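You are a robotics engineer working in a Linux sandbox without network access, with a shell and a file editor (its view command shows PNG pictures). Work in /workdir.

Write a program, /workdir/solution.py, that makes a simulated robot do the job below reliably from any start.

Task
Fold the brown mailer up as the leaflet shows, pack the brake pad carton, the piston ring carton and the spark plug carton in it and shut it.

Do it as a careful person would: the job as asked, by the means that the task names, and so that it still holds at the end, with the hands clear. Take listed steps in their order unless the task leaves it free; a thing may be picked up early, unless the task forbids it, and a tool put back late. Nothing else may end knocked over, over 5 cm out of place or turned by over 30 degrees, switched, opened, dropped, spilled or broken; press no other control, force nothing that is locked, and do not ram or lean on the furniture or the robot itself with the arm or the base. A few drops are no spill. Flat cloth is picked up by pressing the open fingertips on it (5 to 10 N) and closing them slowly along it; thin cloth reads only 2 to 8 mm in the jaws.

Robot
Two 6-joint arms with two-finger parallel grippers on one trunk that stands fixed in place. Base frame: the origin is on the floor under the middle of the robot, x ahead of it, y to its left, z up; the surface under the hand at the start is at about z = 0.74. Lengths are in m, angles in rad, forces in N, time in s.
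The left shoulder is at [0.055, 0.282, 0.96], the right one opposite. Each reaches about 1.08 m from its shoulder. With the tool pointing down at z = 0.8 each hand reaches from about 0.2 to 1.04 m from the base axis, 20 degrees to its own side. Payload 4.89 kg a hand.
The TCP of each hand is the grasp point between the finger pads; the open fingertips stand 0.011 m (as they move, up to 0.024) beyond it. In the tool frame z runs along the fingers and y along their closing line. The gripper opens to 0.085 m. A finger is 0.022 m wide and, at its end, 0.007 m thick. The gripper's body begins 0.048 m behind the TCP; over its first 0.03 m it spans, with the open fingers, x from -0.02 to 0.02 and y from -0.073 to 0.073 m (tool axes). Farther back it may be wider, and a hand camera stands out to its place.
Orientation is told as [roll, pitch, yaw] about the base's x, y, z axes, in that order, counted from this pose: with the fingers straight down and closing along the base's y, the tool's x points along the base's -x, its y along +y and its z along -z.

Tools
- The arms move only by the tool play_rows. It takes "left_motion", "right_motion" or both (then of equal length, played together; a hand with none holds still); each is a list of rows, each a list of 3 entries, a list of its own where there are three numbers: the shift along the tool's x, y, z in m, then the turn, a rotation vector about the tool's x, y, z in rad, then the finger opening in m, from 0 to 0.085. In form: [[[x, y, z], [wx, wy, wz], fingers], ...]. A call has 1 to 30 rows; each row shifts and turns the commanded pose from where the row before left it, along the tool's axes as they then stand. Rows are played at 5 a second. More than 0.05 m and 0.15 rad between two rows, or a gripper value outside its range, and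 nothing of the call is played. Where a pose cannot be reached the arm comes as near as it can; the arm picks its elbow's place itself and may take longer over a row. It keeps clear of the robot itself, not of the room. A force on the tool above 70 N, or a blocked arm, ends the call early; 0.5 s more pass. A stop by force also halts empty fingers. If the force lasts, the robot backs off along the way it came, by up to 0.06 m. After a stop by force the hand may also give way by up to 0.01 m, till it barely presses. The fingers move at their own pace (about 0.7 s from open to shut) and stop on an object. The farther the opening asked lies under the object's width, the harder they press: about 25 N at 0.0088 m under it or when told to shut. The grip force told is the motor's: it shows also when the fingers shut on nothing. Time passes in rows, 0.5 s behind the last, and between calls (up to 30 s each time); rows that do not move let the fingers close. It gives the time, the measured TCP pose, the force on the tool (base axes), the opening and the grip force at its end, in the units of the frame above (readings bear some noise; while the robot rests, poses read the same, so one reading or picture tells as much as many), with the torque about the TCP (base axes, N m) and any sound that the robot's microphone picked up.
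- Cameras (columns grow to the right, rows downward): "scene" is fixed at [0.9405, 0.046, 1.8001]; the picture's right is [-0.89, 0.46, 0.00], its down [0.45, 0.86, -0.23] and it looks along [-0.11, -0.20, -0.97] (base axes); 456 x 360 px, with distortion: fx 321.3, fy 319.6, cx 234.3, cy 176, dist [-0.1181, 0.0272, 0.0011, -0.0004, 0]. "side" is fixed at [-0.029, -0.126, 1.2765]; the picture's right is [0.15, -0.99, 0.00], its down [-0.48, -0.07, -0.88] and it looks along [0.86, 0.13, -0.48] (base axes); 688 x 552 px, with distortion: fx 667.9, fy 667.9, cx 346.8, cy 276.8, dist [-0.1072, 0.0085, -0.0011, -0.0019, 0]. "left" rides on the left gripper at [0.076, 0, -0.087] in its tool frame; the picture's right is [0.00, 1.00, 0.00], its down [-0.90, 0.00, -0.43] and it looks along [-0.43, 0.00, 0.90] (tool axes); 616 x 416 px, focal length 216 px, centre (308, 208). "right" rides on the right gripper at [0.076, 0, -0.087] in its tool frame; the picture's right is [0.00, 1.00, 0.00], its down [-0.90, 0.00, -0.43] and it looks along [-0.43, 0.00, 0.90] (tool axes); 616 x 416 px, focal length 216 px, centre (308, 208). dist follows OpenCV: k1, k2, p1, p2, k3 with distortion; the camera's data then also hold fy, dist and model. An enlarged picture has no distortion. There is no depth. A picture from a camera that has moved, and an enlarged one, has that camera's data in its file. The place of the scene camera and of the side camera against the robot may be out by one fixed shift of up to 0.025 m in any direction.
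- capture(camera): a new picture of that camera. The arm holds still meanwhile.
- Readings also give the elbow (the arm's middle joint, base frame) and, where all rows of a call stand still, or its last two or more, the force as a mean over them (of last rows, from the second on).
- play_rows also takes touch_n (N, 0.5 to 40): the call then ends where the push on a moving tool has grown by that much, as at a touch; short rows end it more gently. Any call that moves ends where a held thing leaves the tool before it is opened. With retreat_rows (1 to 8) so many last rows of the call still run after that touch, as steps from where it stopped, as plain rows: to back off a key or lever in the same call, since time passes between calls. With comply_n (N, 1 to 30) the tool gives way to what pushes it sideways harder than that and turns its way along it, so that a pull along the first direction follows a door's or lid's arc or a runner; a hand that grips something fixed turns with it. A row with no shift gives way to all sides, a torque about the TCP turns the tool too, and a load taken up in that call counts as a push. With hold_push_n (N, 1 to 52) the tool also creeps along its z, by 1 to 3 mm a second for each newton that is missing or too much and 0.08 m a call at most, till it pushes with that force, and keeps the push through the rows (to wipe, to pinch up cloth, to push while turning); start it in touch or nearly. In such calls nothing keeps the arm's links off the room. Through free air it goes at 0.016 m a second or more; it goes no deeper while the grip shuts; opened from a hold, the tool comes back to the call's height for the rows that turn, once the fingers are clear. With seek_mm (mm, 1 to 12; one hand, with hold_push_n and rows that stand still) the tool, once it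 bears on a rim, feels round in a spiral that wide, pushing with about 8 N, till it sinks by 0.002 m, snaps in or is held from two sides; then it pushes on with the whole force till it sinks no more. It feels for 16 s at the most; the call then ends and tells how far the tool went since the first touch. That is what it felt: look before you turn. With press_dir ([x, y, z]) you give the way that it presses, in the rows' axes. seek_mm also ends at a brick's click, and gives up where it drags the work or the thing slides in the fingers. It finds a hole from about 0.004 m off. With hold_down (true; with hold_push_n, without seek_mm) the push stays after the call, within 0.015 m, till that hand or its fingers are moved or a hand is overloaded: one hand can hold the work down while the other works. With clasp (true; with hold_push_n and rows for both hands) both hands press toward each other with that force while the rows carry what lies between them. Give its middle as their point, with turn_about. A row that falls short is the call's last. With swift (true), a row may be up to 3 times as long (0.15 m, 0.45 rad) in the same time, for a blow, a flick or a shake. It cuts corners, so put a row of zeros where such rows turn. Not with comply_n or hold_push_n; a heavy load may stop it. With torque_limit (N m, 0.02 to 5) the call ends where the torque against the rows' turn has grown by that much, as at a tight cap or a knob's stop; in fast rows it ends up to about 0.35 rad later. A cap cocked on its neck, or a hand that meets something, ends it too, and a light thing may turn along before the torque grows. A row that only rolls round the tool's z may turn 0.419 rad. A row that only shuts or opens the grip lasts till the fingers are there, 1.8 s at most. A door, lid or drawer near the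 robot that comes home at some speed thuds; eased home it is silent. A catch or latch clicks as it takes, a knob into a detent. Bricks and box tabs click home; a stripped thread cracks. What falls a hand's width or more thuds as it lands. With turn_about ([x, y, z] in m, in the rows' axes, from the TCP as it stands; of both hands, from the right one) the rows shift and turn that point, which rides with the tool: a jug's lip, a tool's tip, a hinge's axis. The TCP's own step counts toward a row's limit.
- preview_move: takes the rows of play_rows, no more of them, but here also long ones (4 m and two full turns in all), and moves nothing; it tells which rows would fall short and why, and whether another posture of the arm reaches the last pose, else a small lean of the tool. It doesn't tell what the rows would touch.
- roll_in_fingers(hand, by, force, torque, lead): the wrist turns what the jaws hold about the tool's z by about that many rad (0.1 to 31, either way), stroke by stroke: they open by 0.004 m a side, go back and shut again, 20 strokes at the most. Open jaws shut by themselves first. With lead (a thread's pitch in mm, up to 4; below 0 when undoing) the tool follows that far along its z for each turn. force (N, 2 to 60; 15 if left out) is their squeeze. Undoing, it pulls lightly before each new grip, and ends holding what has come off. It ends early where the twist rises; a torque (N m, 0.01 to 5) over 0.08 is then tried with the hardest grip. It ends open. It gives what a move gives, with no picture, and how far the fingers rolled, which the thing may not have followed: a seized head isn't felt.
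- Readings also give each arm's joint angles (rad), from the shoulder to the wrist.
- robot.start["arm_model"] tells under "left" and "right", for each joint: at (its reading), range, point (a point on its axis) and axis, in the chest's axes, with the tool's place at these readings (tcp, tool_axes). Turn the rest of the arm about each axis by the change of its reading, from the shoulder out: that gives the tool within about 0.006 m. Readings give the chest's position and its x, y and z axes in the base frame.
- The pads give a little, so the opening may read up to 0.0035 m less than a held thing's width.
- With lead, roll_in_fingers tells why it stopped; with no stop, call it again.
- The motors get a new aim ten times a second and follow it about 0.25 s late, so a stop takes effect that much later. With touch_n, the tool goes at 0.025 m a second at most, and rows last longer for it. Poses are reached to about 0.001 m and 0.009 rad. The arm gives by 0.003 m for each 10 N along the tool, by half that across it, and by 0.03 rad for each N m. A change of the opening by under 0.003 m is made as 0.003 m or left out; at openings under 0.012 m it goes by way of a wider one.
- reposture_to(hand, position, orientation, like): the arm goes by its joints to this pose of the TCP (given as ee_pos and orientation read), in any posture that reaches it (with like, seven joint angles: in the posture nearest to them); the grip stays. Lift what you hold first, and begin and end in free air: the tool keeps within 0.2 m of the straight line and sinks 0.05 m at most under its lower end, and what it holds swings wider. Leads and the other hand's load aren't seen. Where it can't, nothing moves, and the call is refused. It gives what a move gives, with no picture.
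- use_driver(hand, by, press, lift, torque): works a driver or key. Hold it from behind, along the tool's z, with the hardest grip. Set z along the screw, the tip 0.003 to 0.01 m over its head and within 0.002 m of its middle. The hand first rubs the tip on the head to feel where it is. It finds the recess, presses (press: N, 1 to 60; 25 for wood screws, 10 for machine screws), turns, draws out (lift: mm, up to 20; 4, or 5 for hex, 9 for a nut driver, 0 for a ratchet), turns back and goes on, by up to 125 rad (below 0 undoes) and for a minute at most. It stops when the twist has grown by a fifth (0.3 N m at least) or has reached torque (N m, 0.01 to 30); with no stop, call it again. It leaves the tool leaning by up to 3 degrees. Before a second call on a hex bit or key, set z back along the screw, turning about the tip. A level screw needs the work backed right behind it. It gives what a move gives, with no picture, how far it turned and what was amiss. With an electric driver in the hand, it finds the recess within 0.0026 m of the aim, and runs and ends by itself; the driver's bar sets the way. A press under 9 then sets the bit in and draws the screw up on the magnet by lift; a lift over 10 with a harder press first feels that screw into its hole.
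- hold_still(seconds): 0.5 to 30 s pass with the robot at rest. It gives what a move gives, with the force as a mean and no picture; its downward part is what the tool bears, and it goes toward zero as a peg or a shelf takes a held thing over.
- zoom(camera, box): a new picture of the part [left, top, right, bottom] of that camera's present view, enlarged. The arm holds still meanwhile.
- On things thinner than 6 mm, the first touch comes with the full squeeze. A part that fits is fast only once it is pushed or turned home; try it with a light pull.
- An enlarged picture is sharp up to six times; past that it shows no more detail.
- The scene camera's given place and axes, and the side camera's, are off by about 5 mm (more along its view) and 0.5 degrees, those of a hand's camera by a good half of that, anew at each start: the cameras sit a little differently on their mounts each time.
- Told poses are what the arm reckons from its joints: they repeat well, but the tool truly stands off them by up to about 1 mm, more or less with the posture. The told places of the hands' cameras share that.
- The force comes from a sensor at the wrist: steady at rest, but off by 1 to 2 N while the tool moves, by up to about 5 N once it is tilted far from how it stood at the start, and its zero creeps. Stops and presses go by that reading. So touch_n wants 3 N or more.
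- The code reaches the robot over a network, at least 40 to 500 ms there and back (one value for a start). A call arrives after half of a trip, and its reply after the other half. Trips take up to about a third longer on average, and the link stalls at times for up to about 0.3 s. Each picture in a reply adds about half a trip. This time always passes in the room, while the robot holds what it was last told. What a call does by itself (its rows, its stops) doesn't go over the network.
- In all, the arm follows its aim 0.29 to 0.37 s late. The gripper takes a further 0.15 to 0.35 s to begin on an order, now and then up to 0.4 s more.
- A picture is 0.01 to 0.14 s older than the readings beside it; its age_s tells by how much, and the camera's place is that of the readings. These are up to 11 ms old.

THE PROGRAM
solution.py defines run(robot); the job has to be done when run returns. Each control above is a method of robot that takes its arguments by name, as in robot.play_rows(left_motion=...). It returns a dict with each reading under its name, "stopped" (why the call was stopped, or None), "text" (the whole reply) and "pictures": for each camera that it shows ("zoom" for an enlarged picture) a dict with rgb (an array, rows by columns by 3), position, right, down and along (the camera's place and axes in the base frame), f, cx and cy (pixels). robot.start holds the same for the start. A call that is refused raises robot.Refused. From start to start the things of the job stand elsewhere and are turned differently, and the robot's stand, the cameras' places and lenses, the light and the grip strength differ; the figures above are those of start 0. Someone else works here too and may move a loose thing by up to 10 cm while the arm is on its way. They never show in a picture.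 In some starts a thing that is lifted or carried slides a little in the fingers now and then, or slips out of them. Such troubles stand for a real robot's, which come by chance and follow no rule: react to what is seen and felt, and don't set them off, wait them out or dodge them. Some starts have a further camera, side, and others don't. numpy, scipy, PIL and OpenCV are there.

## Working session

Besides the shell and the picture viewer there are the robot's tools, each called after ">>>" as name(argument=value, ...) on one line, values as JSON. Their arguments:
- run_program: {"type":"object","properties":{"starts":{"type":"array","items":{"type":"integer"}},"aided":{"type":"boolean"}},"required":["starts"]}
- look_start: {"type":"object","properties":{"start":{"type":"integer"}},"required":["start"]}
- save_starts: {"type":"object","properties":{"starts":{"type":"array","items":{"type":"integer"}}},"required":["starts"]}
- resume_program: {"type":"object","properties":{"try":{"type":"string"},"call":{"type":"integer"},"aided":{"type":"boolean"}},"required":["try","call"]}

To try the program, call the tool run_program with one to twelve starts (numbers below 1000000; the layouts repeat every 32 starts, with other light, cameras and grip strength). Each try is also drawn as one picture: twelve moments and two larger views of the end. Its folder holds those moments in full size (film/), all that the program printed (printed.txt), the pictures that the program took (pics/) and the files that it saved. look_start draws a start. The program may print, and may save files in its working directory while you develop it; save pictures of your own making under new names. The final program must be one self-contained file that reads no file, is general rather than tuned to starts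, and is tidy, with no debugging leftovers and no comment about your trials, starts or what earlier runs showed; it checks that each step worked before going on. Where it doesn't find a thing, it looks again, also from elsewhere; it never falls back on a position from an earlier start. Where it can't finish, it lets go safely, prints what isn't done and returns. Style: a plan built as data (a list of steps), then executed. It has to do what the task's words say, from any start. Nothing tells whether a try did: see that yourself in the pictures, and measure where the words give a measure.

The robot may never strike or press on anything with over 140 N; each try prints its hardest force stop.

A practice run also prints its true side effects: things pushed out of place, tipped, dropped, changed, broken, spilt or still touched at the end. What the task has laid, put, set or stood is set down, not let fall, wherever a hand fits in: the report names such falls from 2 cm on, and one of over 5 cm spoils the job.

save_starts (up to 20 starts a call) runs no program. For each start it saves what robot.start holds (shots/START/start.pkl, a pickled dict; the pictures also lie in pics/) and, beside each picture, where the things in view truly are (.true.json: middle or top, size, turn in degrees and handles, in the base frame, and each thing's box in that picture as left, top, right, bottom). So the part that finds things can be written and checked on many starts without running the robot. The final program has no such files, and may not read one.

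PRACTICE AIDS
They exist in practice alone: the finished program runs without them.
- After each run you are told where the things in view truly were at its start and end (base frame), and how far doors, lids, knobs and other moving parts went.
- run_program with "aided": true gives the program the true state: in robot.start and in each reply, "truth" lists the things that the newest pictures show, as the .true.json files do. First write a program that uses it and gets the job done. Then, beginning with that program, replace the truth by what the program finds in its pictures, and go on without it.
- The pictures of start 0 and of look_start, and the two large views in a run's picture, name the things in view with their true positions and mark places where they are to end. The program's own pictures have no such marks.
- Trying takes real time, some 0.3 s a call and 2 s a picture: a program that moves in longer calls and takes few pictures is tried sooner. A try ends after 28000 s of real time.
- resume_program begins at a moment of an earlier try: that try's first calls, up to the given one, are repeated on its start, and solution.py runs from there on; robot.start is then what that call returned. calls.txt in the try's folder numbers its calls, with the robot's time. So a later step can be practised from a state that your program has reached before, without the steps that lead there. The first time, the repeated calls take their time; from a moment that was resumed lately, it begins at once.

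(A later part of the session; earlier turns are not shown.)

```bash
cd /workdir && cat src/a_core.py src/b_vision.py
```

```text
"""Folds a flat card mailer into a box, packs three cartons in it and shuts it.

Lengths are in mm and angles in degrees.

A *spot* is a place and turn in the plane: (x, y, yaw).
The table frame has x along the table's front edge, y across the table and z = 0 on its top.
The mailer frame has its origin under the middle of the mailer's floor and y toward the lid.
A hand *pose* is (x, y, z, azimuth, lean x, lean y, gap): the point between the fingertips,
the side that the hand's camera is on, the hand's lean from upright and the finger opening.
"""
from collections import namedtuple
from contextlib import suppress
from functools import cache, partial
from itertools import product
import re

import cv2
import numpy as np
from scipy.ndimage import uniform_filter1d
from scipy.optimize import least_squares
from scipy.spatial.distance import cdist
from scipy.spatial.transform import Rotation

LEFT, RIGHT = -1, 1
HANDS = {LEFT: "left", RIGHT: "right"}


class Trouble(Exception):
    """A step did not go as it should."""


class Lost(Trouble):
    """The mailer is not where it was last seen."""


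# --------------------------------------------------------------------------- geometry

def sin(angle):
    return np.sin(np.radians(angle))


def cos(angle):
    return np.cos(np.radians(angle))


def wrap(angle):
    return (angle + 180) % 360 - 180


def heading(vector):
    return np.degrees(np.arctan2(vector[1], vector[0]))


def rotation(vector):
    return Rotation.from_rotvec(np.radians(vector)).as_matrix()


def place(spot, points):
    """Points given in a spot's frame, in the frame around it."""
    points = np.array(points, float)
    c, s = cos(spot[2]), sin(spot[2])
    points[..., :2] = points[..., :2] @ np.array([[c, s], [-s, c]]) + spot[:2]
    return points


def compose(outer, inner):
    return np.r_[place(outer, inner[:2]), wrap(outer[2] + inner[2])]


def inverse(spot):
    return compose((0, 0, -spot[2]), (-spot[0], -spot[1], 0))


def blend(rows, key):
    """Interpolates a table's other columns at a value of its first one."""
    keys, *columns = np.array(rows, float).T
    return [np.interp(key, keys, column) for column in columns]


def tool_axes(pose):
    return rotation([-pose[5], pose[4], 0]) @ rotation([0, 0, pose[3]]) @ np.diag([1, -1, -1])


def attitude(axes):
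    """The azimuth and lean of a hand with these tool axes."""
    back = -axes[:, 2]
    level = max(np.hypot(*back[:2]), 1e-9)
    lean = back[:2] / level * heading([back[2], level])
    return np.r_[heading(rotation([lean[1], -lean[0], 0]) @ axes[:, 0]), lean]


def hand_pose(point, azimuth, lean=(0, 0), gap=0, part=(0, 0, 0)):
    """The pose that puts a part of the fingertips (given in tool axes) on a point."""
    pose = np.r_[point, azimuth, lean, gap].astype(float)
    pose[:3] -= tool_axes(pose) @ part
    return pose


def pushing(point, direction, azimuth, lean):
    """The pose whose shut fingertips just reach a point when they move in a direction."""
    pose = hand_pose(point, azimuth, lean)
    extent = np.abs(direction @ tool_axes(pose)) @ [11, 6.5, 0]
    return shifted(pose, *(-extent * direction))


def shifted(pose, x=0, y=0, z=0):
    return pose + [x, y, z, 0, 0, 0, 0]


def at_height(pose, z):
    return shifted(pose, z=z - pose[2])


def with_gap(pose, gap):
    return np.r_[pose[:6], gap]


def turned(pose, vector, centre):
    turn = rotation(vector)
    return np.r_[centre + turn @ (pose[:3] - centre), attitude(turn @ tool_axes(pose)), pose[6]]


def place_pose(spot, pose):
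    return np.r_[place(spot, pose[:3]), pose[3] + spot[2], place((0, 0, spot[2]), pose[4:6]), pose[6]]


# --------------------------------------------------------------------------- the things

Panel = namedtuple("Panel", "parent hinge axis outline")
Carton = namedtuple("Carton", "name colour length width height")

BRAKE = Carton("brake pad carton", "red", 84, 52, 22)
PISTON = Carton("piston ring carton", "blue", 56, 56, 18)
SPARK = Carton("spark plug carton", "yellow", 88, 24, 24)
CARTONS = (BRAKE, PISTON, SPARK)
HALF_CARD = 1.5
TABLE = np.array([1100, 550])


def cut_panels():
    """The mailer's panels as they lie in the flat blank, parents first."""
    def whole(half):
        return half + [(-x, y) for x, y in half[::-1]]

    panels = {
        "floor": Panel(None, (0, 0), (1, 0), whole([(98.3, -59), (98.3, 59)])),
        "front": Panel("floor", (0, -59), (-1, 0), whole([(95, -59), (95, -113)])),
        "back": Panel("floor", (0, 59), (1, 0), whole([(95, 59), (95, 112)])),
        "lid": Panel("back", (0, 112), (1, 0), whole([(87, 112), (87, 226.4)])),
        "tuck": Panel("lid", (0, 226.4), (1, 0),
                      whole([(81.5, 226.4), (81.5, 255), (75.6, 269.1), (61.5, 275)])),
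    }
    ear = np.array([(95, 62.5), (146, 63), (150, 67), (150, 95), (124, 109.5), (95, 111.5)])
    wing = [(87, 114), (100, 118), (112, 130), (122, 146), (131, 163), (131, 205.5), (87, 221)]
    for side, name in HANDS.items():
        for part, parent, outline in (
            ("front ear", "front", ear * (1, -1)),
            ("back ear", "back", ear),
            ("wall", "floor", [(98.3, -61), (151.3, -61), (151.3, 61), (98.3, 61)]),
            ("rim", f"{name} wall", [(151.3, -57), (158.1, -57), (158.1, 57), (151.3, 57)]),
            ("lining", f"{name} rim", [(158.1, -57), (210, -54), (210, 54), (158.1, 57)]),
            ("wing", "lid", wing),
        ):
            outline = np.array(outline) * (side, 1)
            panels[f"{name} {part}"] = Panel(parent, outline[0], (0, -side), outline)
    return panels


PANELS = cut_panels()
BLANK = np.array([point for point in product(range(-210, 211, 14), range(-112, 276, 12))
                  if any(cv2.pointPolygonTest(np.float32(panel.outline), point, False) >= 0
                         for panel in PANELS.values())])


def slab(outline, half):
    """The two faces of a flat piece, as an array of face, corner and coordinate."""
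    return np.array([np.c_[outline, np.full(len(outline), z)] for z in (-half, half)])


def mailer_shape(folds):
    """The mailer's slabs with its creases bent by the given angles."""
    frames = {None: (np.eye(3), np.array([0, 0, HALF_CARD]))}
    slabs = []
    for name, panel in PANELS.items():
        axes, origin = frames[panel.parent]
        if folds.get(name):
            bend, hinge = rotation(folds[name] * np.r_[panel.axis, 0]), np.r_[panel.hinge, 0]
            axes, origin = axes @ bend, origin + axes @ (hinge - bend @ hinge)
        frames[name] = axes, origin
        slabs.append(slab(panel.outline, HALF_CARD) @ axes.T + origin)
    return slabs


def carton_shape(carton, ground=0):
    outline = np.array([(1, 1), (-1, 1), (-1, -1), (1, -1)]) * (carton.length, carton.width) / 2
    return [slab(outline, carton.height / 2) + (0, 0, ground + carton.height / 2)]


def rim_points(slabs):
    return np.concatenate([np.linspace(top, np.roll(top, 1, axis=0), 12).reshape(-1, 3) for _, top in slabs])


# --------------------------------------------------------------------------- the hands

ARM_BASE = {side: np.array([60, -420 * side, 960]) for side in HANDS}


def tip_offset(gap):
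    """How far the fingertips stand beyond the TCP."""
    return np.interp(gap, [0, 20, 30, 40, 50, 60, 70, 80, 85], [24.3, 23.7, 22.9, 21.7, 20.1, 18.1, 15.7, 12.7, 11])


class Hands:
    """Moves the hands through poses that are given in the frame of a spot on the table."""

    def __init__(self, robot):
        self.robot, self.reply = robot, robot.start
        self.table, self.table_height = np.zeros(3), 740.0
        self.frame = np.zeros(3)
        self.clicks, self.holding_down = 0, None
        self.squeeze = dict.fromkeys(HANDS, 0)
        self.opening = {side: min(85, self.gap(side)) for side in HANDS}
        self.aim = {side: self.tcp(side) for side in HANDS}

    def gap(self, side):
        return self.reply[f"{HANDS[side]}_finger_gap"] * 1000

    def force(self, side):
        return np.array(self.reply[f"{HANDS[side]}_contact_force"])

    def tcp(self, side):
        turn = Rotation.from_euler("xyz", self.reply[f"{HANDS[side]}_orientation"])
        return np.array(self.reply[f"{HANDS[side]}_ee_pos"]) * 1000, turn.as_matrix() @ np.diag([-1, 1, -1])

    def to_base(self, pose, frame=(0, 0, 0)):
        return shifted(place_pose(compose(self.table, frame), pose), z=self.table_height)

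    def base_pose(self, side, measured=False):
        point, axes = self.tcp(side) if measured else self.aim[side]
        gap = self.gap(side) if measured else self.opening[side]
        return np.r_[point + axes[:, 2] * tip_offset(gap), attitude(axes), gap]

    def pose(self, side, measured=False):
        pose = shifted(self.base_pose(side, measured), z=-self.table_height)
        return place_pose(inverse(compose(self.table, self.frame)), pose)

    @staticmethod
    def unwound(side, pose):
        """A base-frame pose with its azimuth counted the way that the last joint can turn."""
        middle = heading(pose[:3] - 266 * tool_axes(pose)[:, 2] - ARM_BASE[side]) + 180
        return np.r_[pose[:3], middle + wrap(pose[3] - middle), pose[4:]]

    def waypoints(self, paths, step):
        """Cuts paths into steps of one row each. None in a path is a short pause."""
        here = {side: self.unwound(side, self.base_pose(side)) for side in paths}
        steps = []
        for leg in range(max(map(len, paths.values()))):
            there, count = dict(here), 1
            for side, path in paths.items():
                if leg < len(path) and path[leg] is not None:
                    there[side] = self.unwound(side, self.to_base(path[leg], self.frame))
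                change = there[side] - here[side]
                turn = max(Rotation.from_matrix(tool_axes(pose).T @ tool_axes(pose + change / 1000)).magnitude()
                           for pose in np.linspace(here[side], there[side], 3)) * 1000
                way = np.linalg.norm(change[:3])
                tcp_way = way + 25 * turn + abs(tip_offset(there[side][6]) - tip_offset(here[side][6]))
                count = max(count, int(np.ceil(max(way / step, turn / 0.145, tcp_way / 49.5) - 1e-6)))
            steps += [{side: (here[side] + (there[side] - here[side]) * k / count, there[side][6]) for side in paths}
                      for k in range(1, count + 1)]
            here = there
        return steps

    def row(self, side, pose, gap):
        """The row that takes a hand's aim to a base-frame pose."""
        point, axes = self.aim[side]
        shift = axes.T @ (pose[:3] - tool_axes(pose)[:, 2] * tip_offset(pose[6]) - point)
        turn = Rotation.from_matrix(axes.T @ tool_axes(pose)).as_rotvec()
        shift /= max(1, np.linalg.norm(shift) / 49.9)
        turn /= max(1, np.linalg.norm(turn) / 0.1499)
        self.aim[side] = point + axes @ shift, axes @ rotation(np.degrees(turn))
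        self.opening[side] = gap
        return [list(shift / 1000), list(turn), max(0.0, gap - self.squeeze[side]) / 1000]

    def move_both(self, paths, step=42, **options):
        """Plays paths, `step` mm a row at most. Tells whether a touch ended them."""
        steps = self.waypoints(paths, step)
        idle = self.waypoints({side: [None] for side in HANDS if side != self.holding_down}, step)[0]
        while steps:
            rows = {f"{HANDS[side]}_motion": [self.row(side, *each[side]) for each in steps[:30]] for side in steps[0]}
            self.reply = self.robot.play_rows(**rows, **options)
            text = self.reply["text"]
            self.clicks += text.count("click")
            if self.reply["stopped"] or "out of reach" in text:
                self.settle(*HANDS)
            if "out of reach" in text:
                raise Trouble("a pose is out of reach")
            if not self.reply["stopped"]:
                steps = steps[30:]
            elif "left the tool" in text:
                if any(self.squeeze.values()):
                    raise Trouble("a carton slipped from the fingers")
                # Card that slides between the fingers ends a call too. Both hands then take up their aims again.
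                row = re.search(r"row (\d+)", text)
                steps = [{**idle, **each} for each in steps[max(1, int(row.group(1)) - 1) if row else 30:]]
            elif "touch_n" in options and "passed its limit" not in text:
                return True
            else:
                raise Trouble(f"the arm was stopped ({self.reply['stopped']})")
        return False

    def move(self, side, *path, **options):
        return self.move_both({side: path}, **options)

    def settle(self, *sides):
        """Counts further moves from where the hands are. In free air this takes out the arms' sag."""
        self.aim.update({side: self.tcp(side) for side in sides})

    def hold_down(self, side, force):
        """Presses straight down and keeps pressing while the other hand works."""
        down = self.aim[side][1].T @ [0, 0, -1]
        self.move(side, *[None] * 6, hold_push_n=force, hold_down=True, press_dir=list(down))
        self.aim[side], self.holding_down = self.tcp(side), side

    def ease_off(self, side):
        """Ends a hold_down."""
        self.move(side, shifted(self.pose(side), z=20), None, step=10)
        self.aim[side], self.holding_down = self.tcp(side), None


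# --------------------------------------------------------------------------- seeing

# Ranges of r = log(red / green), b = log(blue / green) and r + b / 2, counted from the table's green.
COLOURS = {
    "card": ((0.28, 0.90), (-0.90, 0.08), (0.20, 0.56)),
    "red": ((0.50, 3.00), (-0.45, 0.45), (0.62, 3.00)),
    "blue": ((-2.00, 0.16), (0.42, 3.00), (-2.00, 3.00)),
    "yellow": ((0.25, 0.90), (-3.00, -0.45), (-2.00, 0.16)),
    "pale": ((0.12, 0.45), (-3.00, 0.05), (-2.00, 0.27)),
    "grey": ((0.14, 0.38), (0.10, 0.36), (0.00, 1.00)),
}
CELL = 4
MOUNT_PLAY = np.array([3, 3, 3, 0.006, 0.006, 0.006])

Match = namedtuple("Match", "spot folds support")


class View:
    """A picture, with its camera's place in the table frame."""

    def __init__(self, picture, hands, mount):
        self.picture, self.hands, self.mount = picture, hands, mount
        self.axes = np.array([picture[name] for name in ("right", "down", "along")]).T
        level = np.log(cv2.GaussianBlur(np.asarray(picture["rgb"], np.float32), (0, 0), 0.7) + 2)
        tint = level[..., ::2] - level[..., 1:2]
        green = (tint < -0.09).all(axis=2)
        if green.sum() < 200:
            green[:] = True
        self.tint = tint - np.median(tint[green], axis=0)
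        self.light = level[..., 1] - np.median(level[green][:, 1])
        self.table = np.clip((0.3 - np.linalg.norm(self.tint, axis=2)) / 0.17, 0, 1)

    def colour(self, name):
        low, high = np.array(COLOURS[name]).T
        values = self.tint @ np.float32([[1, 0, 1], [0, 1, 0.5]])
        return ((values > low) & (values < high)).all(axis=2).astype(np.float32)

    def paint(self, name):
< truncated lines 368-374 >
....2)

    def thing_and_ground(self, colour):
        """The pixels of a thing, and those of what it may lie on."""
        if colour == "card":
            return self.colour(colour), self.table
        thing = self.paint(colour)
        return thing, cv2.dilate(self.table + self.colour("card"), np.ones((5, 5))) * (1 - thing)

    def grain(self):
        """Along edges on or beside card, the cosine and sine of twice their direction."""
        image = cv2.GaussianBlur(np.dstack([self.light, self.tint[..., 0]]), (0, 0), 1)
        dy, dx = np.gradient(image, axis=(0, 1))
        tensor = cv2.GaussianBlur(np.stack([dy ** 2 - dx ** 2, -2 * dx * dy, dx ** 2 + dy ** 2], 2).sum(axis=3),
                                  (0, 0), 1)
        return tensor[..., :2] / (tensor[..., 2:] + 0.02 ** 2) \
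            * cv2.dilate(self.colour("card"), np.ones((9, 9)))[..., None]

    def over_table(self):
        """The pixels that have the table top behind whatever they show."""
        lens = self.picture
        rays = (grid(*map(np.arange, self.table.shape[::-1]), lens["f"]) - (lens["cx"], lens["cy"], 0)) @ self.axes.T
        camera = np.array(lens["position"]) * 1000
        ground = camera + rays * (camera[2] - self.hands.table_height) / np.maximum(-rays[..., 2:], 1)
        ground = place(inverse(self.hands.table), ground)[..., :2]
        return ((ground > 0) & (ground < TABLE)).all(axis=2)

    def ahead(self, points):
        """Table-frame points in the camera's frame."""
        points = place(self.hands.table, points) + (0, 0, self.hands.table_height)
        points = (points - np.array(self.picture["position"]) * 1000) @ self.axes
        return points + self.mount[:3] + np.cross(self.mount[3:], points)

    def project(self, points):
        lens, points = self.picture, self.ahead(points)
        rays = points[..., :2] / np.maximum(points[..., 2:], 10)
        if lens.get("dist") is not None:
            spread = np.minimum((rays ** 2).sum(axis=-1, keepdims=True), 1.5)
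            rays *= 1 + lens["dist"][0] * spread + lens["dist"][1] * spread ** 2
        return rays * (lens["f"], lens.get("fy", lens["f"])) + (lens["cx"] - 0.5, lens["cy"] - 0.5)

    def silhouette(self, slabs):
        mask = np.zeros(self.table.shape, np.uint8)
        for piece in slabs:
            corners = np.round(self.project(piece.reshape(-1, 3)) * 8).astype(np.int32)
            cv2.fillConvexPoly(mask, cv2.convexHull(corners), 1, shift=3)
        return mask


def sample(image, pixels):
    return cv2.remap(image.astype(np.float32), pixels.astype(np.float32), None, cv2.INTER_LINEAR)


def grid(xs, ys, z=0):
    return np.dstack(np.meshgrid(xs, ys, [z])).astype(float)


def outline_points(view, slabs):
    """Points on a shape's outline in a view, as weights of its corners, with outward normals."""
    corners = np.concatenate([piece.reshape(-1, 3) for piece in slabs])
    rows, first = [], 0
    for piece in slabs:
        count = piece.shape[1]
        middle = view.project(piece).mean(axis=(0, 1))
        for a in range(count):
            b = (a + 1) % count
            cuts = int(np.linalg.norm(piece[0, a] - piece[0, b]) / 4)
            rows += [(first + a, first + b, count, (k + 0.5) / cuts, *middle) for k in range(cuts)]
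        first += 2 * count
    rows = np.array(rows)
    (a, b, other), share, index = rows[:, :3].T.astype(int), rows[:, 3], np.arange(len(rows))
    weights = np.zeros((2, len(rows), len(corners)))
    for face in (0, 1):
        weights[face, index, a + face * other] = 1 - share
        weights[face, index, b + face * other] = share
    pixels = view.project(weights @ corners)
    along = view.project(weights[0] @ corners + (corners[b] - corners[a]) / 100) - pixels[0]
    normals = along[:, ::-1] * (1, -1) / (np.linalg.norm(along, axis=1, keepdims=True) + 1e-9)
    normals *= np.sign(((pixels.mean(axis=0) - rows[:, 4:]) * normals).sum(axis=1, keepdims=True))
    outer = (pixels * normals).sum(axis=2).argmax(axis=0)
    beside = pixels[outer, index, None] + normals[:, None] * np.array([[2.0], [4.0]])
    free = (sample(1 - view.silhouette(slabs), beside) > 0.9).all(axis=1)
    return weights[outer, index][free], normals[free]


def find_edges(view, thing, ground, slabs, reach):
    """Where the thing's colour meets that of its ground, within `reach` pixels of a shape's outline."""
    weights, normals = outline_points(view, slabs)
    pixels = view.project(weights @ np.concatenate([piece.reshape(-1, 3) for piece in slabs]))
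    if not len(pixels):
        return weights, normals, pixels
    offsets = np.arange(-reach - 4, reach + 4.1, 0.5)
    lines = pixels[:, None] + normals[:, None] * offsets[:, None]
    ground = sample(ground, lines)
    inside = uniform_filter1d(sample(thing, lines), 7, axis=1)[:, 4:-12]
    outside = uniform_filter1d(ground, 7, axis=1)[:, 12:-4]
    offsets, index = offsets[8:-8], np.arange(len(pixels))
    best = (inside * outside - 0.2 * np.abs(offsets) / reach).argmax(axis=1)
    balance = uniform_filter1d(ground, 11, axis=1)[:, 8:-8][index, best]
    edges = pixels + normals * (offsets[best] + 5.5 * (0.5 - balance))[:, None]
    clear = (inside * outside)[index, best] > 0.45
    return weights[clear], normals[clear], edges[clear]


def match(views, colour, shape, spot, folds=None, loose=(), reaches=(12, 6, 3, 3), calibrate=False):
    """Fits a shape's spot, its loose creases and, if asked, the cameras' mounts to the views."""
    folds = folds or {}
    images = [view.thing_and_ground(colour) for view in views]
    mounts = list({id(view.mount): view.mount for view in views}.values()) if calibrate else []
    expected = np.r_[spot, [folds.get(name, 0) for name in loose], np.zeros(6 * len(mounts)), 0]
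    play = np.r_[100, 100, 100, np.full(len(loose), 4), np.tile(MOUNT_PLAY / 3, len(mounts)), 0.1 if calibrate else 0.5]

    def model(scaled):
        values = expected + scaled * play
        for mount, correction in zip(mounts, values[3 + len(loose):-1].reshape(-1, 6)):
            mount[:] = correction
        bent = {**folds, **dict(zip(loose, values[3:]))}
        return [place(values[:3], piece) for piece in shape(bent)], values, bent

    def misses(scaled, edges):
        slabs, values, _ = model(scaled)
        corners = np.concatenate([piece.reshape(-1, 3) for piece in slabs])
        return np.concatenate([((view.project(weights @ corners) - pixels) * normals).sum(axis=1) + values[-1]
                               for view, (weights, normals, pixels) in zip(views, edges)])

    def costs(scaled, edges, scale):
        miss = misses(scaled, edges)
        return np.r_[np.sign(miss) * scale * np.sqrt(np.log1p((miss / scale) ** 2)), scaled]

    scaled = np.zeros(len(play))
    for reach in reaches:
        slabs = model(scaled)[0]
        edges = [find_edges(view, *pair, slabs, reach) for view, pair in zip(views, images)]
        scaled = least_squares(costs, scaled, args=(edges, reach / 3), method="lm", ftol=1e-3).x
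    support = int((np.abs(misses(scaled, edges)) < 1).sum())
    _, values, bent = model(scaled)
    return Match(np.r_[values[:2], wrap(values[2])], bent, support)


def find_table(view):
    """The table's front left corner, as a spot: a green top of its size, with no green around it."""
    cell, count = 10, 181
    axis = np.arange(1 - count, count) * cell
    cells = grid(axis, axis)
    green = sample(view.table, view.project(cells))
    ahead = (np.linalg.norm(cells, axis=2) < 1100) & (cells[..., 1] > TABLE[1] / 2)
    options = []
    for yaw in np.arange(-180, 0, 1.5):
        aligned = sample(green, place((0, 0, yaw), cells)[..., :2] / cell + count - 1)
        top, wider = (cv2.boxFilter(aligned, -1, (TABLE // cell + rim).tolist(), normalize=False) for rim in (1, 11))
        score = (top - 4 * (wider - top)) * ahead
        middle = cells[np.unravel_index(score.argmax(), score.shape)]
        options.append((score.max(), compose((0, 0, yaw), middle - np.r_[TABLE / 2, 0])))
    score, spot = max(options, key=lambda option: option[0])
    if score * cell ** 2 < 0.1 * TABLE.prod():
        raise Trouble("the table is not in sight")
    return spot


def edge_points(views, cells):
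    """Where each column of cells first comes onto the table."""
    points = []
    for view in views:
        pixels = view.project(cells)
        green, bright = sample(view.table, pixels), sample(view.light > -0.9, pixels)
        for column, first in enumerate(np.argmax(green > 0.5, axis=0)):
            if 5 < first < len(cells) - 10 and bright[first - 5, column] \
                    and green[first + 3:first + 9, column].min() > 0.7:
                points.append(cells[first - 1:first + 1, column, :2].mean(axis=0))
    if len(points) < 15:
        raise Trouble("the table's edge is not in sight")
    return np.float32(points)


def find_corner(views):
    """The table's front left corner more exactly, from views taken over the table."""
    across = np.arange(-90, 90)
    front = edge_points(views, grid(np.arange(60, TABLE[0] - 200, 8), across))
    end = edge_points(views, grid(across, np.arange(60, TABLE[1] - 60, 8)).swapaxes(0, 1))
    dx, dy, x, y = cv2.fitLine(front, cv2.DIST_L1, 0, 0.01, 0.001).ravel()
    edge = np.array([x, y, np.degrees(np.arctan(dy / dx))], float)
    return compose(edge, (np.median(place(inverse(edge), end)[:, 0]), 0, 0))


def find_patches(views, images, z=0, extent=TABLE):
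    """Patches over the table that the images mark and no view shows as bare, largest first."""
    cells = grid(np.arange(0, extent[0], CELL), np.arange(5, extent[1], CELL), z)
    pixels = [view.project(cells) for view in views]
    marked = sum(sample(image, at) > 0.5 for image, at in zip(images, pixels))
    bare = sum(sample(view.table, at) > 0.8 for view, at in zip(views, pixels))
    mask = cv2.morphologyEx(((marked > 0) & (bare == 0)).astype(np.uint8), cv2.MORPH_CLOSE, np.ones((3, 3)))
    count, labels = cv2.connectedComponents(cv2.morphologyEx(mask, cv2.MORPH_OPEN, np.ones((3, 3))))
    return sorted((cells[labels == label][:, :2] for label in range(1, count)), key=len, reverse=True)


def find_blank(views):
    """The spot of the flat mailer, wherever it lies."""
    patches = find_patches(views, [view.colour("card") for view in views])
    if not patches or len(patches[0]) * CELL ** 2 < 30000:
        raise Trouble("the mailer is not in sight")
    seen = patches[0][::len(patches[0]) // 300]
    guesses = [compose(np.r_[seen.mean(axis=0), yaw], np.r_[-BLANK.mean(axis=0), 0]) for yaw in range(0, 360, 12)]
    for spot, _ in product(guesses, range(12)):
        laid = place(spot, BLANK)
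        spot[:2] += 3 * (seen - laid[cdist(seen, laid).argmin(axis=1)]).mean(axis=0)
    guesses.sort(key=lambda spot: cdist(seen, place(spot, BLANK)).min(axis=1).mean())
    return max((match(views, "card", mailer_shape, spot) for spot in guesses[:5]), key=lambda fit: fit.support).spot


def cover(views, images, slabs, spot):
    """The sum of the images' pixels that a shape covers in the views."""
    laid = [place(spot, piece) for piece in slabs]
    return sum(image[view.silhouette(laid) > 0].sum() for view, image in zip(views, images))


def climb(gain, spot, steps, ratio):
    """Walks from a spot to a better one while there is any, turning by a degree for `ratio` mm of a step."""
    gain, spot, ways = cache(gain), tuple(spot), np.array(list(product((0, 1, -1), repeat=3))) / (1, 1, ratio)
    for step in steps:
        last = None
        while spot != last:
            last, spot = spot, max(map(tuple, spot + step * ways), key=gain)
    return np.array(spot)


def top_contrast(views, images, slabs, spot):
    """How much stronger the images are just inside a carton's top face than just outside."""
    rim = rim_points(slabs)
    band = place(spot, [rim * np.r_[1 + way * 1.5 / rim.max(axis=0)[:2], 1] for way in (-1, 1)])
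    return sum(((1, -1) @ sample(image, view.project(band))).sum() for view, image in zip(views, images))


def find_carton(views, carton, ground):
    """The spot of a carton, or None. `ground` tells the height of what a point has under it."""
    images = [view.paint(carton.colour) for view in views]
    best, most = None, 0
    for points in find_patches(views, images, carton.height / 2):
        if 0.3 < len(points) * CELL ** 2 / (carton.length * carton.width) < 4:
            middle, _, yaw = cv2.minAreaRect(points.astype(np.float32))
            slabs = carton_shape(carton, ground(middle))
            for turn in (0, 45, 90, 135):
                fit = match(views, carton.colour, lambda _: slabs, np.r_[middle, yaw + turn], reaches=(16, 8, 4, 4))
                covered = cover(views, [image - 0.3 for image in images], slabs, fit.spot)
                if fit.support > 15 and covered > most:
                    best, most = fit.spot, covered
    if best is not None and ground(best):
        # In the box a carton's sides are dark, and it tints the card beside it.
        images = [image * np.ptp(view.picture["rgb"], axis=2) for view, image in zip(views, images)]
        best = climb(partial(top_contrast, views, images, carton_shape(carton, ground(best))), best, (2, 1, 0.5), 1)
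    return best


def find_leaflet(views):
    """The left end, right end and front of the leaflet's stand."""
    paper = [view.colour("grey") * (view.light > 0.15) for view in views]
    patches = find_patches(views, paper, extent=TABLE - 30)
    if not patches or len(patches[0]) * CELL ** 2 < 8000:
        return TABLE[[0, 0, 1]]
    low, high = np.percentile(patches[0], [0.5, 99.5], axis=0)
    return np.array([low[0], high[0], low[1]])


def follow_mailer(views, spot, folds):
    """Walks from a spot to the one where the mailer's shape covers the most card and the least table."""
    images = [view.colour("card") * view.over_table() - view.table for view in views]
    gain = partial(cover, views, images, mailer_shape(folds))
    spot = climb(gain, spot, (40, 20, 10, 5), 3)
    return Match(spot, folds, gain(spot))


def measure_fold(views, spot, folds, name, angles):
    """The angle of one crease at which the mailer's edges lie best on edges in the views."""
    grains = [view.grain() for view in views]

    def evidence(angle):
        panels = [place(spot, piece.mean(axis=0)) for piece in mailer_shape({**folds, name: angle})]
        edges = np.hstack([np.linspace(panel[:-1], panel[1:], 14)[1:-1] for panel in panels])
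        middles = np.vstack([np.tile(panel.mean(axis=0), (len(panel) - 1, 1)) for panel in panels])
        total = 0
        for view, grain in zip(views, grains):
            pixels = view.project(edges)
            twice = 2 * heading((pixels[-1] - pixels[0]).T)
            total += (sample(grain, pixels) * np.c_[cos(twice), sin(twice)]).sum(axis=2) \
                - sample(view.table, view.project(0.75 * edges + 0.25 * middles))
        return total.sum(axis=0) @ np.linalg.norm(edges[-1] - edges[0], axis=1)

    return max(angles, key=evidence)
```

```bash
cd /workdir && cat src/c_plan.py
```

```text
# --------------------------------------------------------------------------- poses in the mailer frame

LID_HINGE = np.array([0, 59.7, 54.5])
LID_LENGTH = 114.4


def standby(side):
    return hand_pose((215 * side, 60, 130), -90, (12 * side, 0))


def on_floor(z):
    return hand_pose((-48, 3, z), -90, gap=70)


def on_right_lining(z):
    return hand_pose((180, 0, z), 0, (15, 0), 70, part=(11, 0, 0))


def on_blank(y, z):
    """Spread fingertips that come low from the front, so that the lid can swing over them."""
    return hand_pose((0, y, z), -90, (0, -38 if y < -50 else -58), 85, part=(11, 0, 0))


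def under_lid(angle, x=None):
    inner, radius, azimuth, *lean = blend([(22, -78, 125, 180, -52, 0), (45, -78, 120, 145, -56, 14),
                                           (65, -78, 110, 120, -55, 22), (85, -75, 100, 105, -52, 18),
                                           (110, -60, 90, 90, -45, 5), (125, -35, 70, 90, -32, 5),
                                           (140, 0, 50, 90, -10, 10)], angle)
    return hand_pose((x or inner, 59 + radius * cos(angle), radius * sin(angle)), azimuth, lean, part=(-11, 0, 0))


def under_wing(angle):
    return under_lid(angle, -108)


def against_lid(angle, way):
    """The left fingertips on the raised lid, to tip it toward the front (way 1) or the back (way -1)."""
    y, z = place((59, HALF_CARD, angle), (110, -way * HALF_CARD))
    return pushing((-65, y, z), np.array([0, -way, 0]), 180, (-20, 45 * way))


def under_front_wall(angle):
    y, z = place((59, HALF_CARD, angle), (43, -HALF_CARD))
    return hand_pose((55, -y, z), -90, (0, -45), part=(-11, 0, 0))


def behind_ear(side, wall, slope, angle, spare=0):
    """At an ear, bent by `angle`, of the front or back wall that stands at `slope`."""
    end = 1 if wall == "back" else -1
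    x, inward = place((95, 0, angle), (40, -12 - spare))
    y, z = place((59, HALF_CARD, slope), (24, inward))
    outward, back = blend([(0, 28, 5), (60, 32, -15), (100, 25, -28), (150, 16, -30)], angle) \
        if wall == "back" else (10, 0.6 * (slope - 90))
    return hand_pose((x * side, y * end, z), 90 - 90 * side, (outward * side, back))


def on_front_wall(angle, gap=0):
    return hand_pose((55, -59 - 14 * cos(angle), HALF_CARD + 14 * sin(angle)), 0, (0, angle - 90), gap)


def at_side(side, x, z, lean=50, gap=0):
    """Coming from one side, with the inner fingertip at a point."""
    return hand_pose((x * side, 0, z), -90, (lean * side, 0), gap, part=(0, side * gap / 2, 0))


def beside_blank(side, z):
    return at_side(side, 240, z, lean=42)


def under_side_wall(side, angle):
    return at_side(side, *place((98.3, HALF_CARD, angle), (96, -8)))


def on_lining(side, angle, radius, lean, gap):
    return at_side(side, *place((98.3, 54.5, angle), (3, radius)), lean, gap)


def astride(side, x, z, gap=0):
    return hand_pose((x * side, 0, z), -90, gap=gap)


def on_left_wall(z):
    return hand_pose((-103, -10, z), 180, (-25, 0), 50)


def tipped(angle):
    """The direction that lies tipped by an angle from straight up toward the front."""
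    return np.array([0, -sin(angle), cos(angle)])


def on_tuck(side, lid=0, tuck=0, gap=0, out=14):
    point = LID_HINGE + (40 * side, 0, 0) + LID_LENGTH * tipped(lid) + out * tipped(lid + tuck)
    return hand_pose(point, 90 - 90 * side, (0, -lid - tuck), gap)


def behind_wing(side, angle, spare=0):
    x, forward = place((87, 0, angle), (30, -HALF_CARD - spare))
    outward, back = blend([(0, 15, 15), (90, 30, -12), (175, 22, -32)], angle)
    direction = np.array([-side * sin(angle), -cos(angle), 0])
    return pushing(LID_HINGE + (x * side, -forward, 72), direction, 90 - 90 * side, (outward * side, back))


def on_lid(lid, inset, lean, gap):
    """The rear fingertip on the lid's outside, `inset` from the tuck flap's crease."""
    point = LID_HINGE + (LID_LENGTH - inset) * tipped(lid) - HALF_CARD * tipped(lid + 90)
    return hand_pose(point + gap / 2 * tipped(90 - lean), 0, (0, lean), gap)


def on_lid_and_tuck(lid, tuck, gap):
    """The rear fingertip on the lid and the front one on the tuck flap."""
    crease = LID_HINGE + LID_LENGTH * tipped(lid)
    point = crease + 30 * tipped(lid + tuck) - HALF_CARD * tipped(lid + tuck + 90)
    slant = lid + np.degrees(np.arcsin(((point - crease) @ tipped(lid + 90) + HALF_CARD) / gap))
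    return hand_pose(point - gap / 2 * tipped(slant), 0, (0, 90 - slant), gap)


# --------------------------------------------------------------------------- planning

EDGE_DISTANCE = 73
BALANCE = (0, 50, 0)
MARGIN = 15

# The ground that the hands pass low over while they fold the mailer.
WORK_AREA = np.array([point for point in product(range(-345, 346, 10), range(-80, 261, 10))
                      if abs(point[1]) <= 20 or abs(point[0]) <= 165])

# Notches in the blank's outline: a fingertip's place and turn in each, and the way out.
# A fingertip's flat side pushes card well, while its corner tends to ride up on it, as in a wing's notch.
NOTCHES = {"back": (163.8, 63, 0, 12), "front": (163.8, -63, 0, -12),
           "tuck": (93.5, 233.2, 0, 35), "wing": (120.5, 121.7, 20, 20)}

Grasp = namedtuple("Grasp", "carton side turn lean tilt opening depth")


def blank_holds(*pairs):
    """Ways to set two fingertips in notches on opposite sides of the flat blank."""
    for pair, leans, mirror in product(pairs, ((0, 0), (0, 18), (18, 0)), (1, -1)):
        notches = [(x * way, y, *(90 + (angle - 90) * way for angle in angles))
                   for (x, y, *angles), way in zip(map(NOTCHES.get, pair), (-mirror, mirror))]
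        for order, azimuths in product((notches, notches[::-1]), product((0, 180), repeat=2)):
            yield dict(zip(HANDS, zip(order, azimuths, leans)))


def in_notch(hold, side, spot, out=0, z=0):
    (x, y, turn, outward), azimuth, lean = hold[side]
    pose = hand_pose((3 * sin(lean) - 11, 0, z), azimuth, (-lean, 0), part=(-11 * cos(azimuth), 0, 0))
    return place_pose(compose(spot, (x + out * cos(outward), y + out * sin(outward), turn)), pose)


PUSHES = list(blank_holds(("back", "back")))
HOLDS = [*PUSHES, *blank_holds(("back", "front"), ("tuck", "front"),
                               ("wing", "wing"), ("wing", "tuck"), ("wing", "front"))]
ENTRY = 26
HELD_BLANK = np.vstack([BLANK, *{tuple(in_notch(hold, LEFT, np.zeros(3), ENTRY + 4)[:2].round()) for hold in HOLDS}])


def on_carton(grasp, spot, lift=0, gap=None):
    """The pose that holds a carton `lift` above a spot, or stands there with another gap."""
    lowest = 3 + 11 * sin(grasp.lean) + (grasp.opening / 2 + 6.5) * sin(abs(grasp.tilt))
    z = max(grasp.carton.height - grasp.depth, lowest) + lift
    pose = hand_pose((0, 0, z), 0, (grasp.lean, grasp.tilt), gap or grasp.carton.width)
    return place_pose(compose(spot, (0, 0, grasp.turn)), pose)


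def arm_spheres(side, pose):
    """Spheres (x, y, z, radius) around hand and arm at a base-frame pose, and the reach to spare."""
    axes, base, half = tool_axes(pose), ARM_BASE[side], pose[6] / 2
    wrist = pose[:3] - (242 + tip_offset(pose[6])) * axes[:, 2]
    swing = heading(wrist - base) - side * np.degrees(np.arcsin(134 / max(np.hypot(*(wrist - base)[:2]), 134)))
    ahead, outward = np.array([cos(swing), sin(swing), 0]), side * np.array([sin(swing), -cos(swing), 0])
    link = side * np.cross(outward, axes[:, 2])
    link /= np.linalg.norm(link)
    joint = wrist - 100 * link + 134 * outward
    stretch = np.linalg.norm(joint - base)
    rise = heading([(joint - base) @ ahead, (joint - base)[2]]) \
        + np.degrees(np.arccos(min((425 ** 2 + stretch ** 2 - 392 ** 2) / (850 * stretch), 1)))
    elbow = base + 425 * (ahead * cos(rise) + (0, 0, sin(rise)))
    twist = np.degrees(np.arccos(np.clip(-link @ axes[:, 0], -1, 1)))
    platform = np.hypot(max(joint[0] - 160, 0), max(joint[2] - 800, 0)) - 66
    column = np.linalg.norm(np.maximum(joint - base, (-np.inf, -np.inf, 0))) - 150

    hand = np.array([(x, way * (half + 5.5), -back, 7) for x, way, back in product((-4, 4), (-1, 1), (7, 18, 30))]
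                    + [(0, way * y, -back, size)
                       for way in (-1, 1) for y, back, size in ((half + 17, 50, 15), (42, 86, 22))]
                    + [(80, 0, -122, 22), (-40, 0, -125, 18), (0, 0, -150, 40)])
    hand[:, :3] = hand[:, :3] @ axes.T + pose[:3]
    forearm = [wrist, wrist - 100 * link, joint - 60 * outward, joint + 58 * outward, *np.linspace(joint, elbow, 7)]
    upper_arm = [elbow - 70 * outward, *(np.linspace(elbow, base, 5) - 145 * outward)]
    spheres = np.vstack([hand, [(*point, 42) for point in forearm], [(*point, 60) for point in upper_arm]])
    return spheres, min(817 - stretch, column, platform, 3 * (175 - twist))


class Site:
    """What is known to stand on the table, and what the arms can do among it."""

    def __init__(self, hands):
        self.hands = hands
        self.leaflet = self.mailer = self.work = None
        self.folds, self.cartons = {}, {}

    def clearance(self, points):
        """How far points are from the leaflet and from the wall behind the table."""
        x, y, z = points[:, :3].T
        left, right, front = self.leaflet
        return np.minimum(np.max([left - x, x - right, front + z / 4 - y], axis=0), TABLE[1] + 20 - y)

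    def arm(self, side, pose):
        """An arm's spheres at a pose, and its room to spare against its limits and the fixed things."""
        spheres, reach = arm_spheres(side, self.hands.to_base(pose))
        spheres = place(inverse(self.hands.table), spheres) - (0, 0, self.hands.table_height, 0)
        return spheres, min(reach, (self.clearance(spheres) - spheres[:, 3]).min()) - MARGIN

    def raised(self):
        return self.folds.get("back", 0) > 20

    def in_box(self, spot):
        return self.raised() and (np.abs(place(inverse(self.mailer), spot[:2])) < (90, 58)).all()

    def ground(self, carton, spot):
        """The height of what a carton at a spot lies on: the table, the box's floor or another carton."""
        below = [other.height for other, at in self.cartons.items() if other != carton
                 and (2 * np.abs(place(inverse(at), spot[:2])) < (other.length, other.width)).all()]
        return 2 * HALF_CARD * self.in_box(spot) + sum(below)

    def outline(self, carton):
        return place(self.cartons[carton], rim_points(carton_shape(carton)))

    def work_spot(self):
        """Where to fold: square to the table, with the front wall over its edge, in reach of both arms."""
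        hardest = (*((LEFT, under_wing(angle)) for angle in (22, 45, 97)),
                   (LEFT, beside_blank(LEFT, 10)), (LEFT, on_tuck(LEFT)),
                   (RIGHT, beside_blank(RIGHT, 70)), (RIGHT, shifted(behind_wing(RIGHT, 0, 15), x=30)),
                   (RIGHT, standby(RIGHT)), (RIGHT, on_blank(-EDGE_DISTANCE - 28, -11)), (RIGHT, on_blank(-18, 0)),
                   (RIGHT, shifted(behind_ear(RIGHT, "back", 81, 0, 45), x=25, z=45)))

        def merit(spot):
            room = min(self.arm(side, place_pose(spot, pose))[1] for side, pose in hardest)
            return min(room, 20) - abs(spot[0] - place(self.mailer, BALANCE)[0]) / 100

        return max((np.array([x, EDGE_DISTANCE, 0.0]) for x in range(240, TABLE[0] - 240, 5)), key=merit)

    def at_work(self, slack=1):
        return (np.abs(compose(inverse(self.work), self.mailer)) / (12, 5, 2) < slack).all()

    def swept(self, route):
        """The ground that the blank passes over on a route, and that the work then needs."""
        return np.concatenate([place(spot, HELD_BLANK) for spot in route] + [place(self.work, WORK_AREA)])

    def in_the_way(self, route):
        swept = self.swept(route)
        return [carton for carton in self.cartons if cdist(self.outline(carton)[::3, :2], swept).min() < 22]

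    def routes(self):
        """Chains of spots that lead the blank to the work spot: straight, from behind it, or turning on the way."""
        start, goal = compose(self.mailer, BALANCE), compose(self.work, BALANCE)
        end = [goal + (0, 30, 0), goal]
        turning = [start[:2], *product(goal[0] + np.arange(-120, 81, 40), (150, 190, 230))]
        for stops in [(start, goal), (start, *end)] \
                + [(start, np.r_[at, start[2]], np.r_[at, 0], *end) for at in turning]:
            legs = [np.linspace(a, b, int(np.abs((b - a) / (20, 20, 6)).max() + 1.9))[1:]
                    for a, b in zip(stops, stops[1:])]
            yield [compose(middle, inverse(BALANCE)) for middle in np.vstack([start, *legs])]

    def effort(self, route):
        room = [self.clearance(np.c_[place(spot, BLANK), np.zeros(len(BLANK))]).min() for spot in route]
        return len(route) + 25 * len(self.in_the_way(route)) + 20 * max(0, min(room[0], 2 * MARGIN) - min(room))

    def strokes(self, route):
        """Splits a route into holds and the spots that each leads through. Empty if the arms can't follow it."""
        @cache
        def finger(side, grip, index):
            pose, entry = (in_notch({side: grip}, side, route[index], out, 50) for out in (0, ENTRY))
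            spheres, room = self.arm(side, pose)
            return pose[:2], spheres, min(room, self.arm(side, entry)[1], *(np.minimum(pose, entry)[:2] - 2))

        def possible(hold, index):
            (left_tip, left, left_room), (right_tip, right, right_room) = (finger(*each, index)
                                                                           for each in hold.items())
            crossed = (right_tip - left_tip) @ (cos(-30), sin(-30)) < 60
            return min(left_room, right_room) > 0 and not crossed \
                and (cdist(left[:, :3], right[:, :3]) - left[:, 3:] - right[:, 3]).min() > 3 * MARGIN

        def leads(hold, index):
            """A push only works toward the blank's front. Other holds have play, so a route ends with a push."""
            if hold not in PUSHES:
                return index < len(route) - 2
            x, y, yaw = compose(inverse(route[index - 1]), route[index])
            return y + abs(x) / 5 + 2 * abs(yaw) < 0.5

        strokes, first = [], 0
        while first < len(route) - 1:
            ends = [next((k for k in range(first, len(route))
                          if not (possible(hold, k) and (k == first or leads(hold, k)))), len(route))
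                    for hold in HOLDS]
            if max(ends) < first + 2:
                return []
            strokes.append((HOLDS[np.argmax(ends)], route[first:max(ends)]))
            first = max(ends) - 1
        return strokes

    def way_to_work(self):
        """The easiest route that the arms can follow, and its first stroke."""
        for route in sorted(self.routes(), key=self.effort):
            for stroke in self.strokes(route):
                return route, stroke
        raise Trouble("there is no room to slide the mailer")

    def side_of(self, spot):
        """The hand that serves a spot. What lies behind the mailer is the left hand's, whose way is free."""
        x, y = place(inverse(self.work), spot[:2])
        return RIGHT if x > 0.4 * y else LEFT

    def berth(self, carton):
        """A carton's x in the box. The brake pad carton goes to the side that it is brought from."""
        if carton == PISTON:
            return -50 * self.side_of(self.cartons[BRAKE])
        piston = place(inverse(self.mailer), self.cartons[PISTON][:2])[0]
        if carton == BRAKE:
            return -52 * np.sign(piston)
        return (piston + place(inverse(self.mailer), self.cartons[BRAKE][:2])[0]) / 2 - np.sign(piston)

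    def grasp(self, carton, depth):
        """The best way to take a carton by its long sides."""
        spot = self.cartons[carton]
        side = self.side_of(spot)
        others = np.concatenate([place(self.mailer, rim_points(mailer_shape(self.folds))) - (0, 0, 8)]
                                + [self.outline(other) for other in self.cartons if other != carton])
        now = self.hands.unwound(side, self.hands.base_pose(side))[3]

        def merit(grasp):
            pose = on_carton(grasp, spot, gap=grasp.opening)
            spheres, room = self.arm(side, pose)
            free = (cdist(spheres[:, :3], others) - spheres[:, 3:]).min()
            twist = abs(self.hands.unwound(side, self.hands.to_base(pose))[3] - now)
            return 10 * min(room, 0) + 6 * min(free, 4) + grasp.opening - grasp.lean - 5 * abs(grasp.tilt) - twist / 20

        turns = range(0, 360, 90 if carton.length == carton.width else 180)
        ways = product(turns, (8, 16, 24, 32, 40), (0, -8, 8, -16, 16), (carton.width + 24, carton.width + 12))
        return max((Grasp(carton, side, *way, depth) for way in ways), key=merit)

    def parking(self, grasp, start, route):
        """The nearest free spot for a carton, out of the way of a route."""
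        swept = self.swept(route)[::2]
        others = [spot[:2] for spot in self.cartons.values()]

        def merit(spot):
            room = min(self.arm(grasp.side, on_carton(grasp, spot))[1], cdist([spot[:2]], swept).min() - 80,
                       self.clearance(np.array([[*spot[:2], 0]]))[0] - 80,
                       *(np.linalg.norm(other - spot[:2]) - 115 for other in others))
            return 20 * min(room, 0) - np.linalg.norm(spot[:2] - start)

        spots = [np.array([x, y, -90.0]) for x, y in product(*(range(55, size - 50, 25) for size in TABLE))]
        return max((spot for spot in spots if self.side_of(spot) == grasp.side), key=merit)
```

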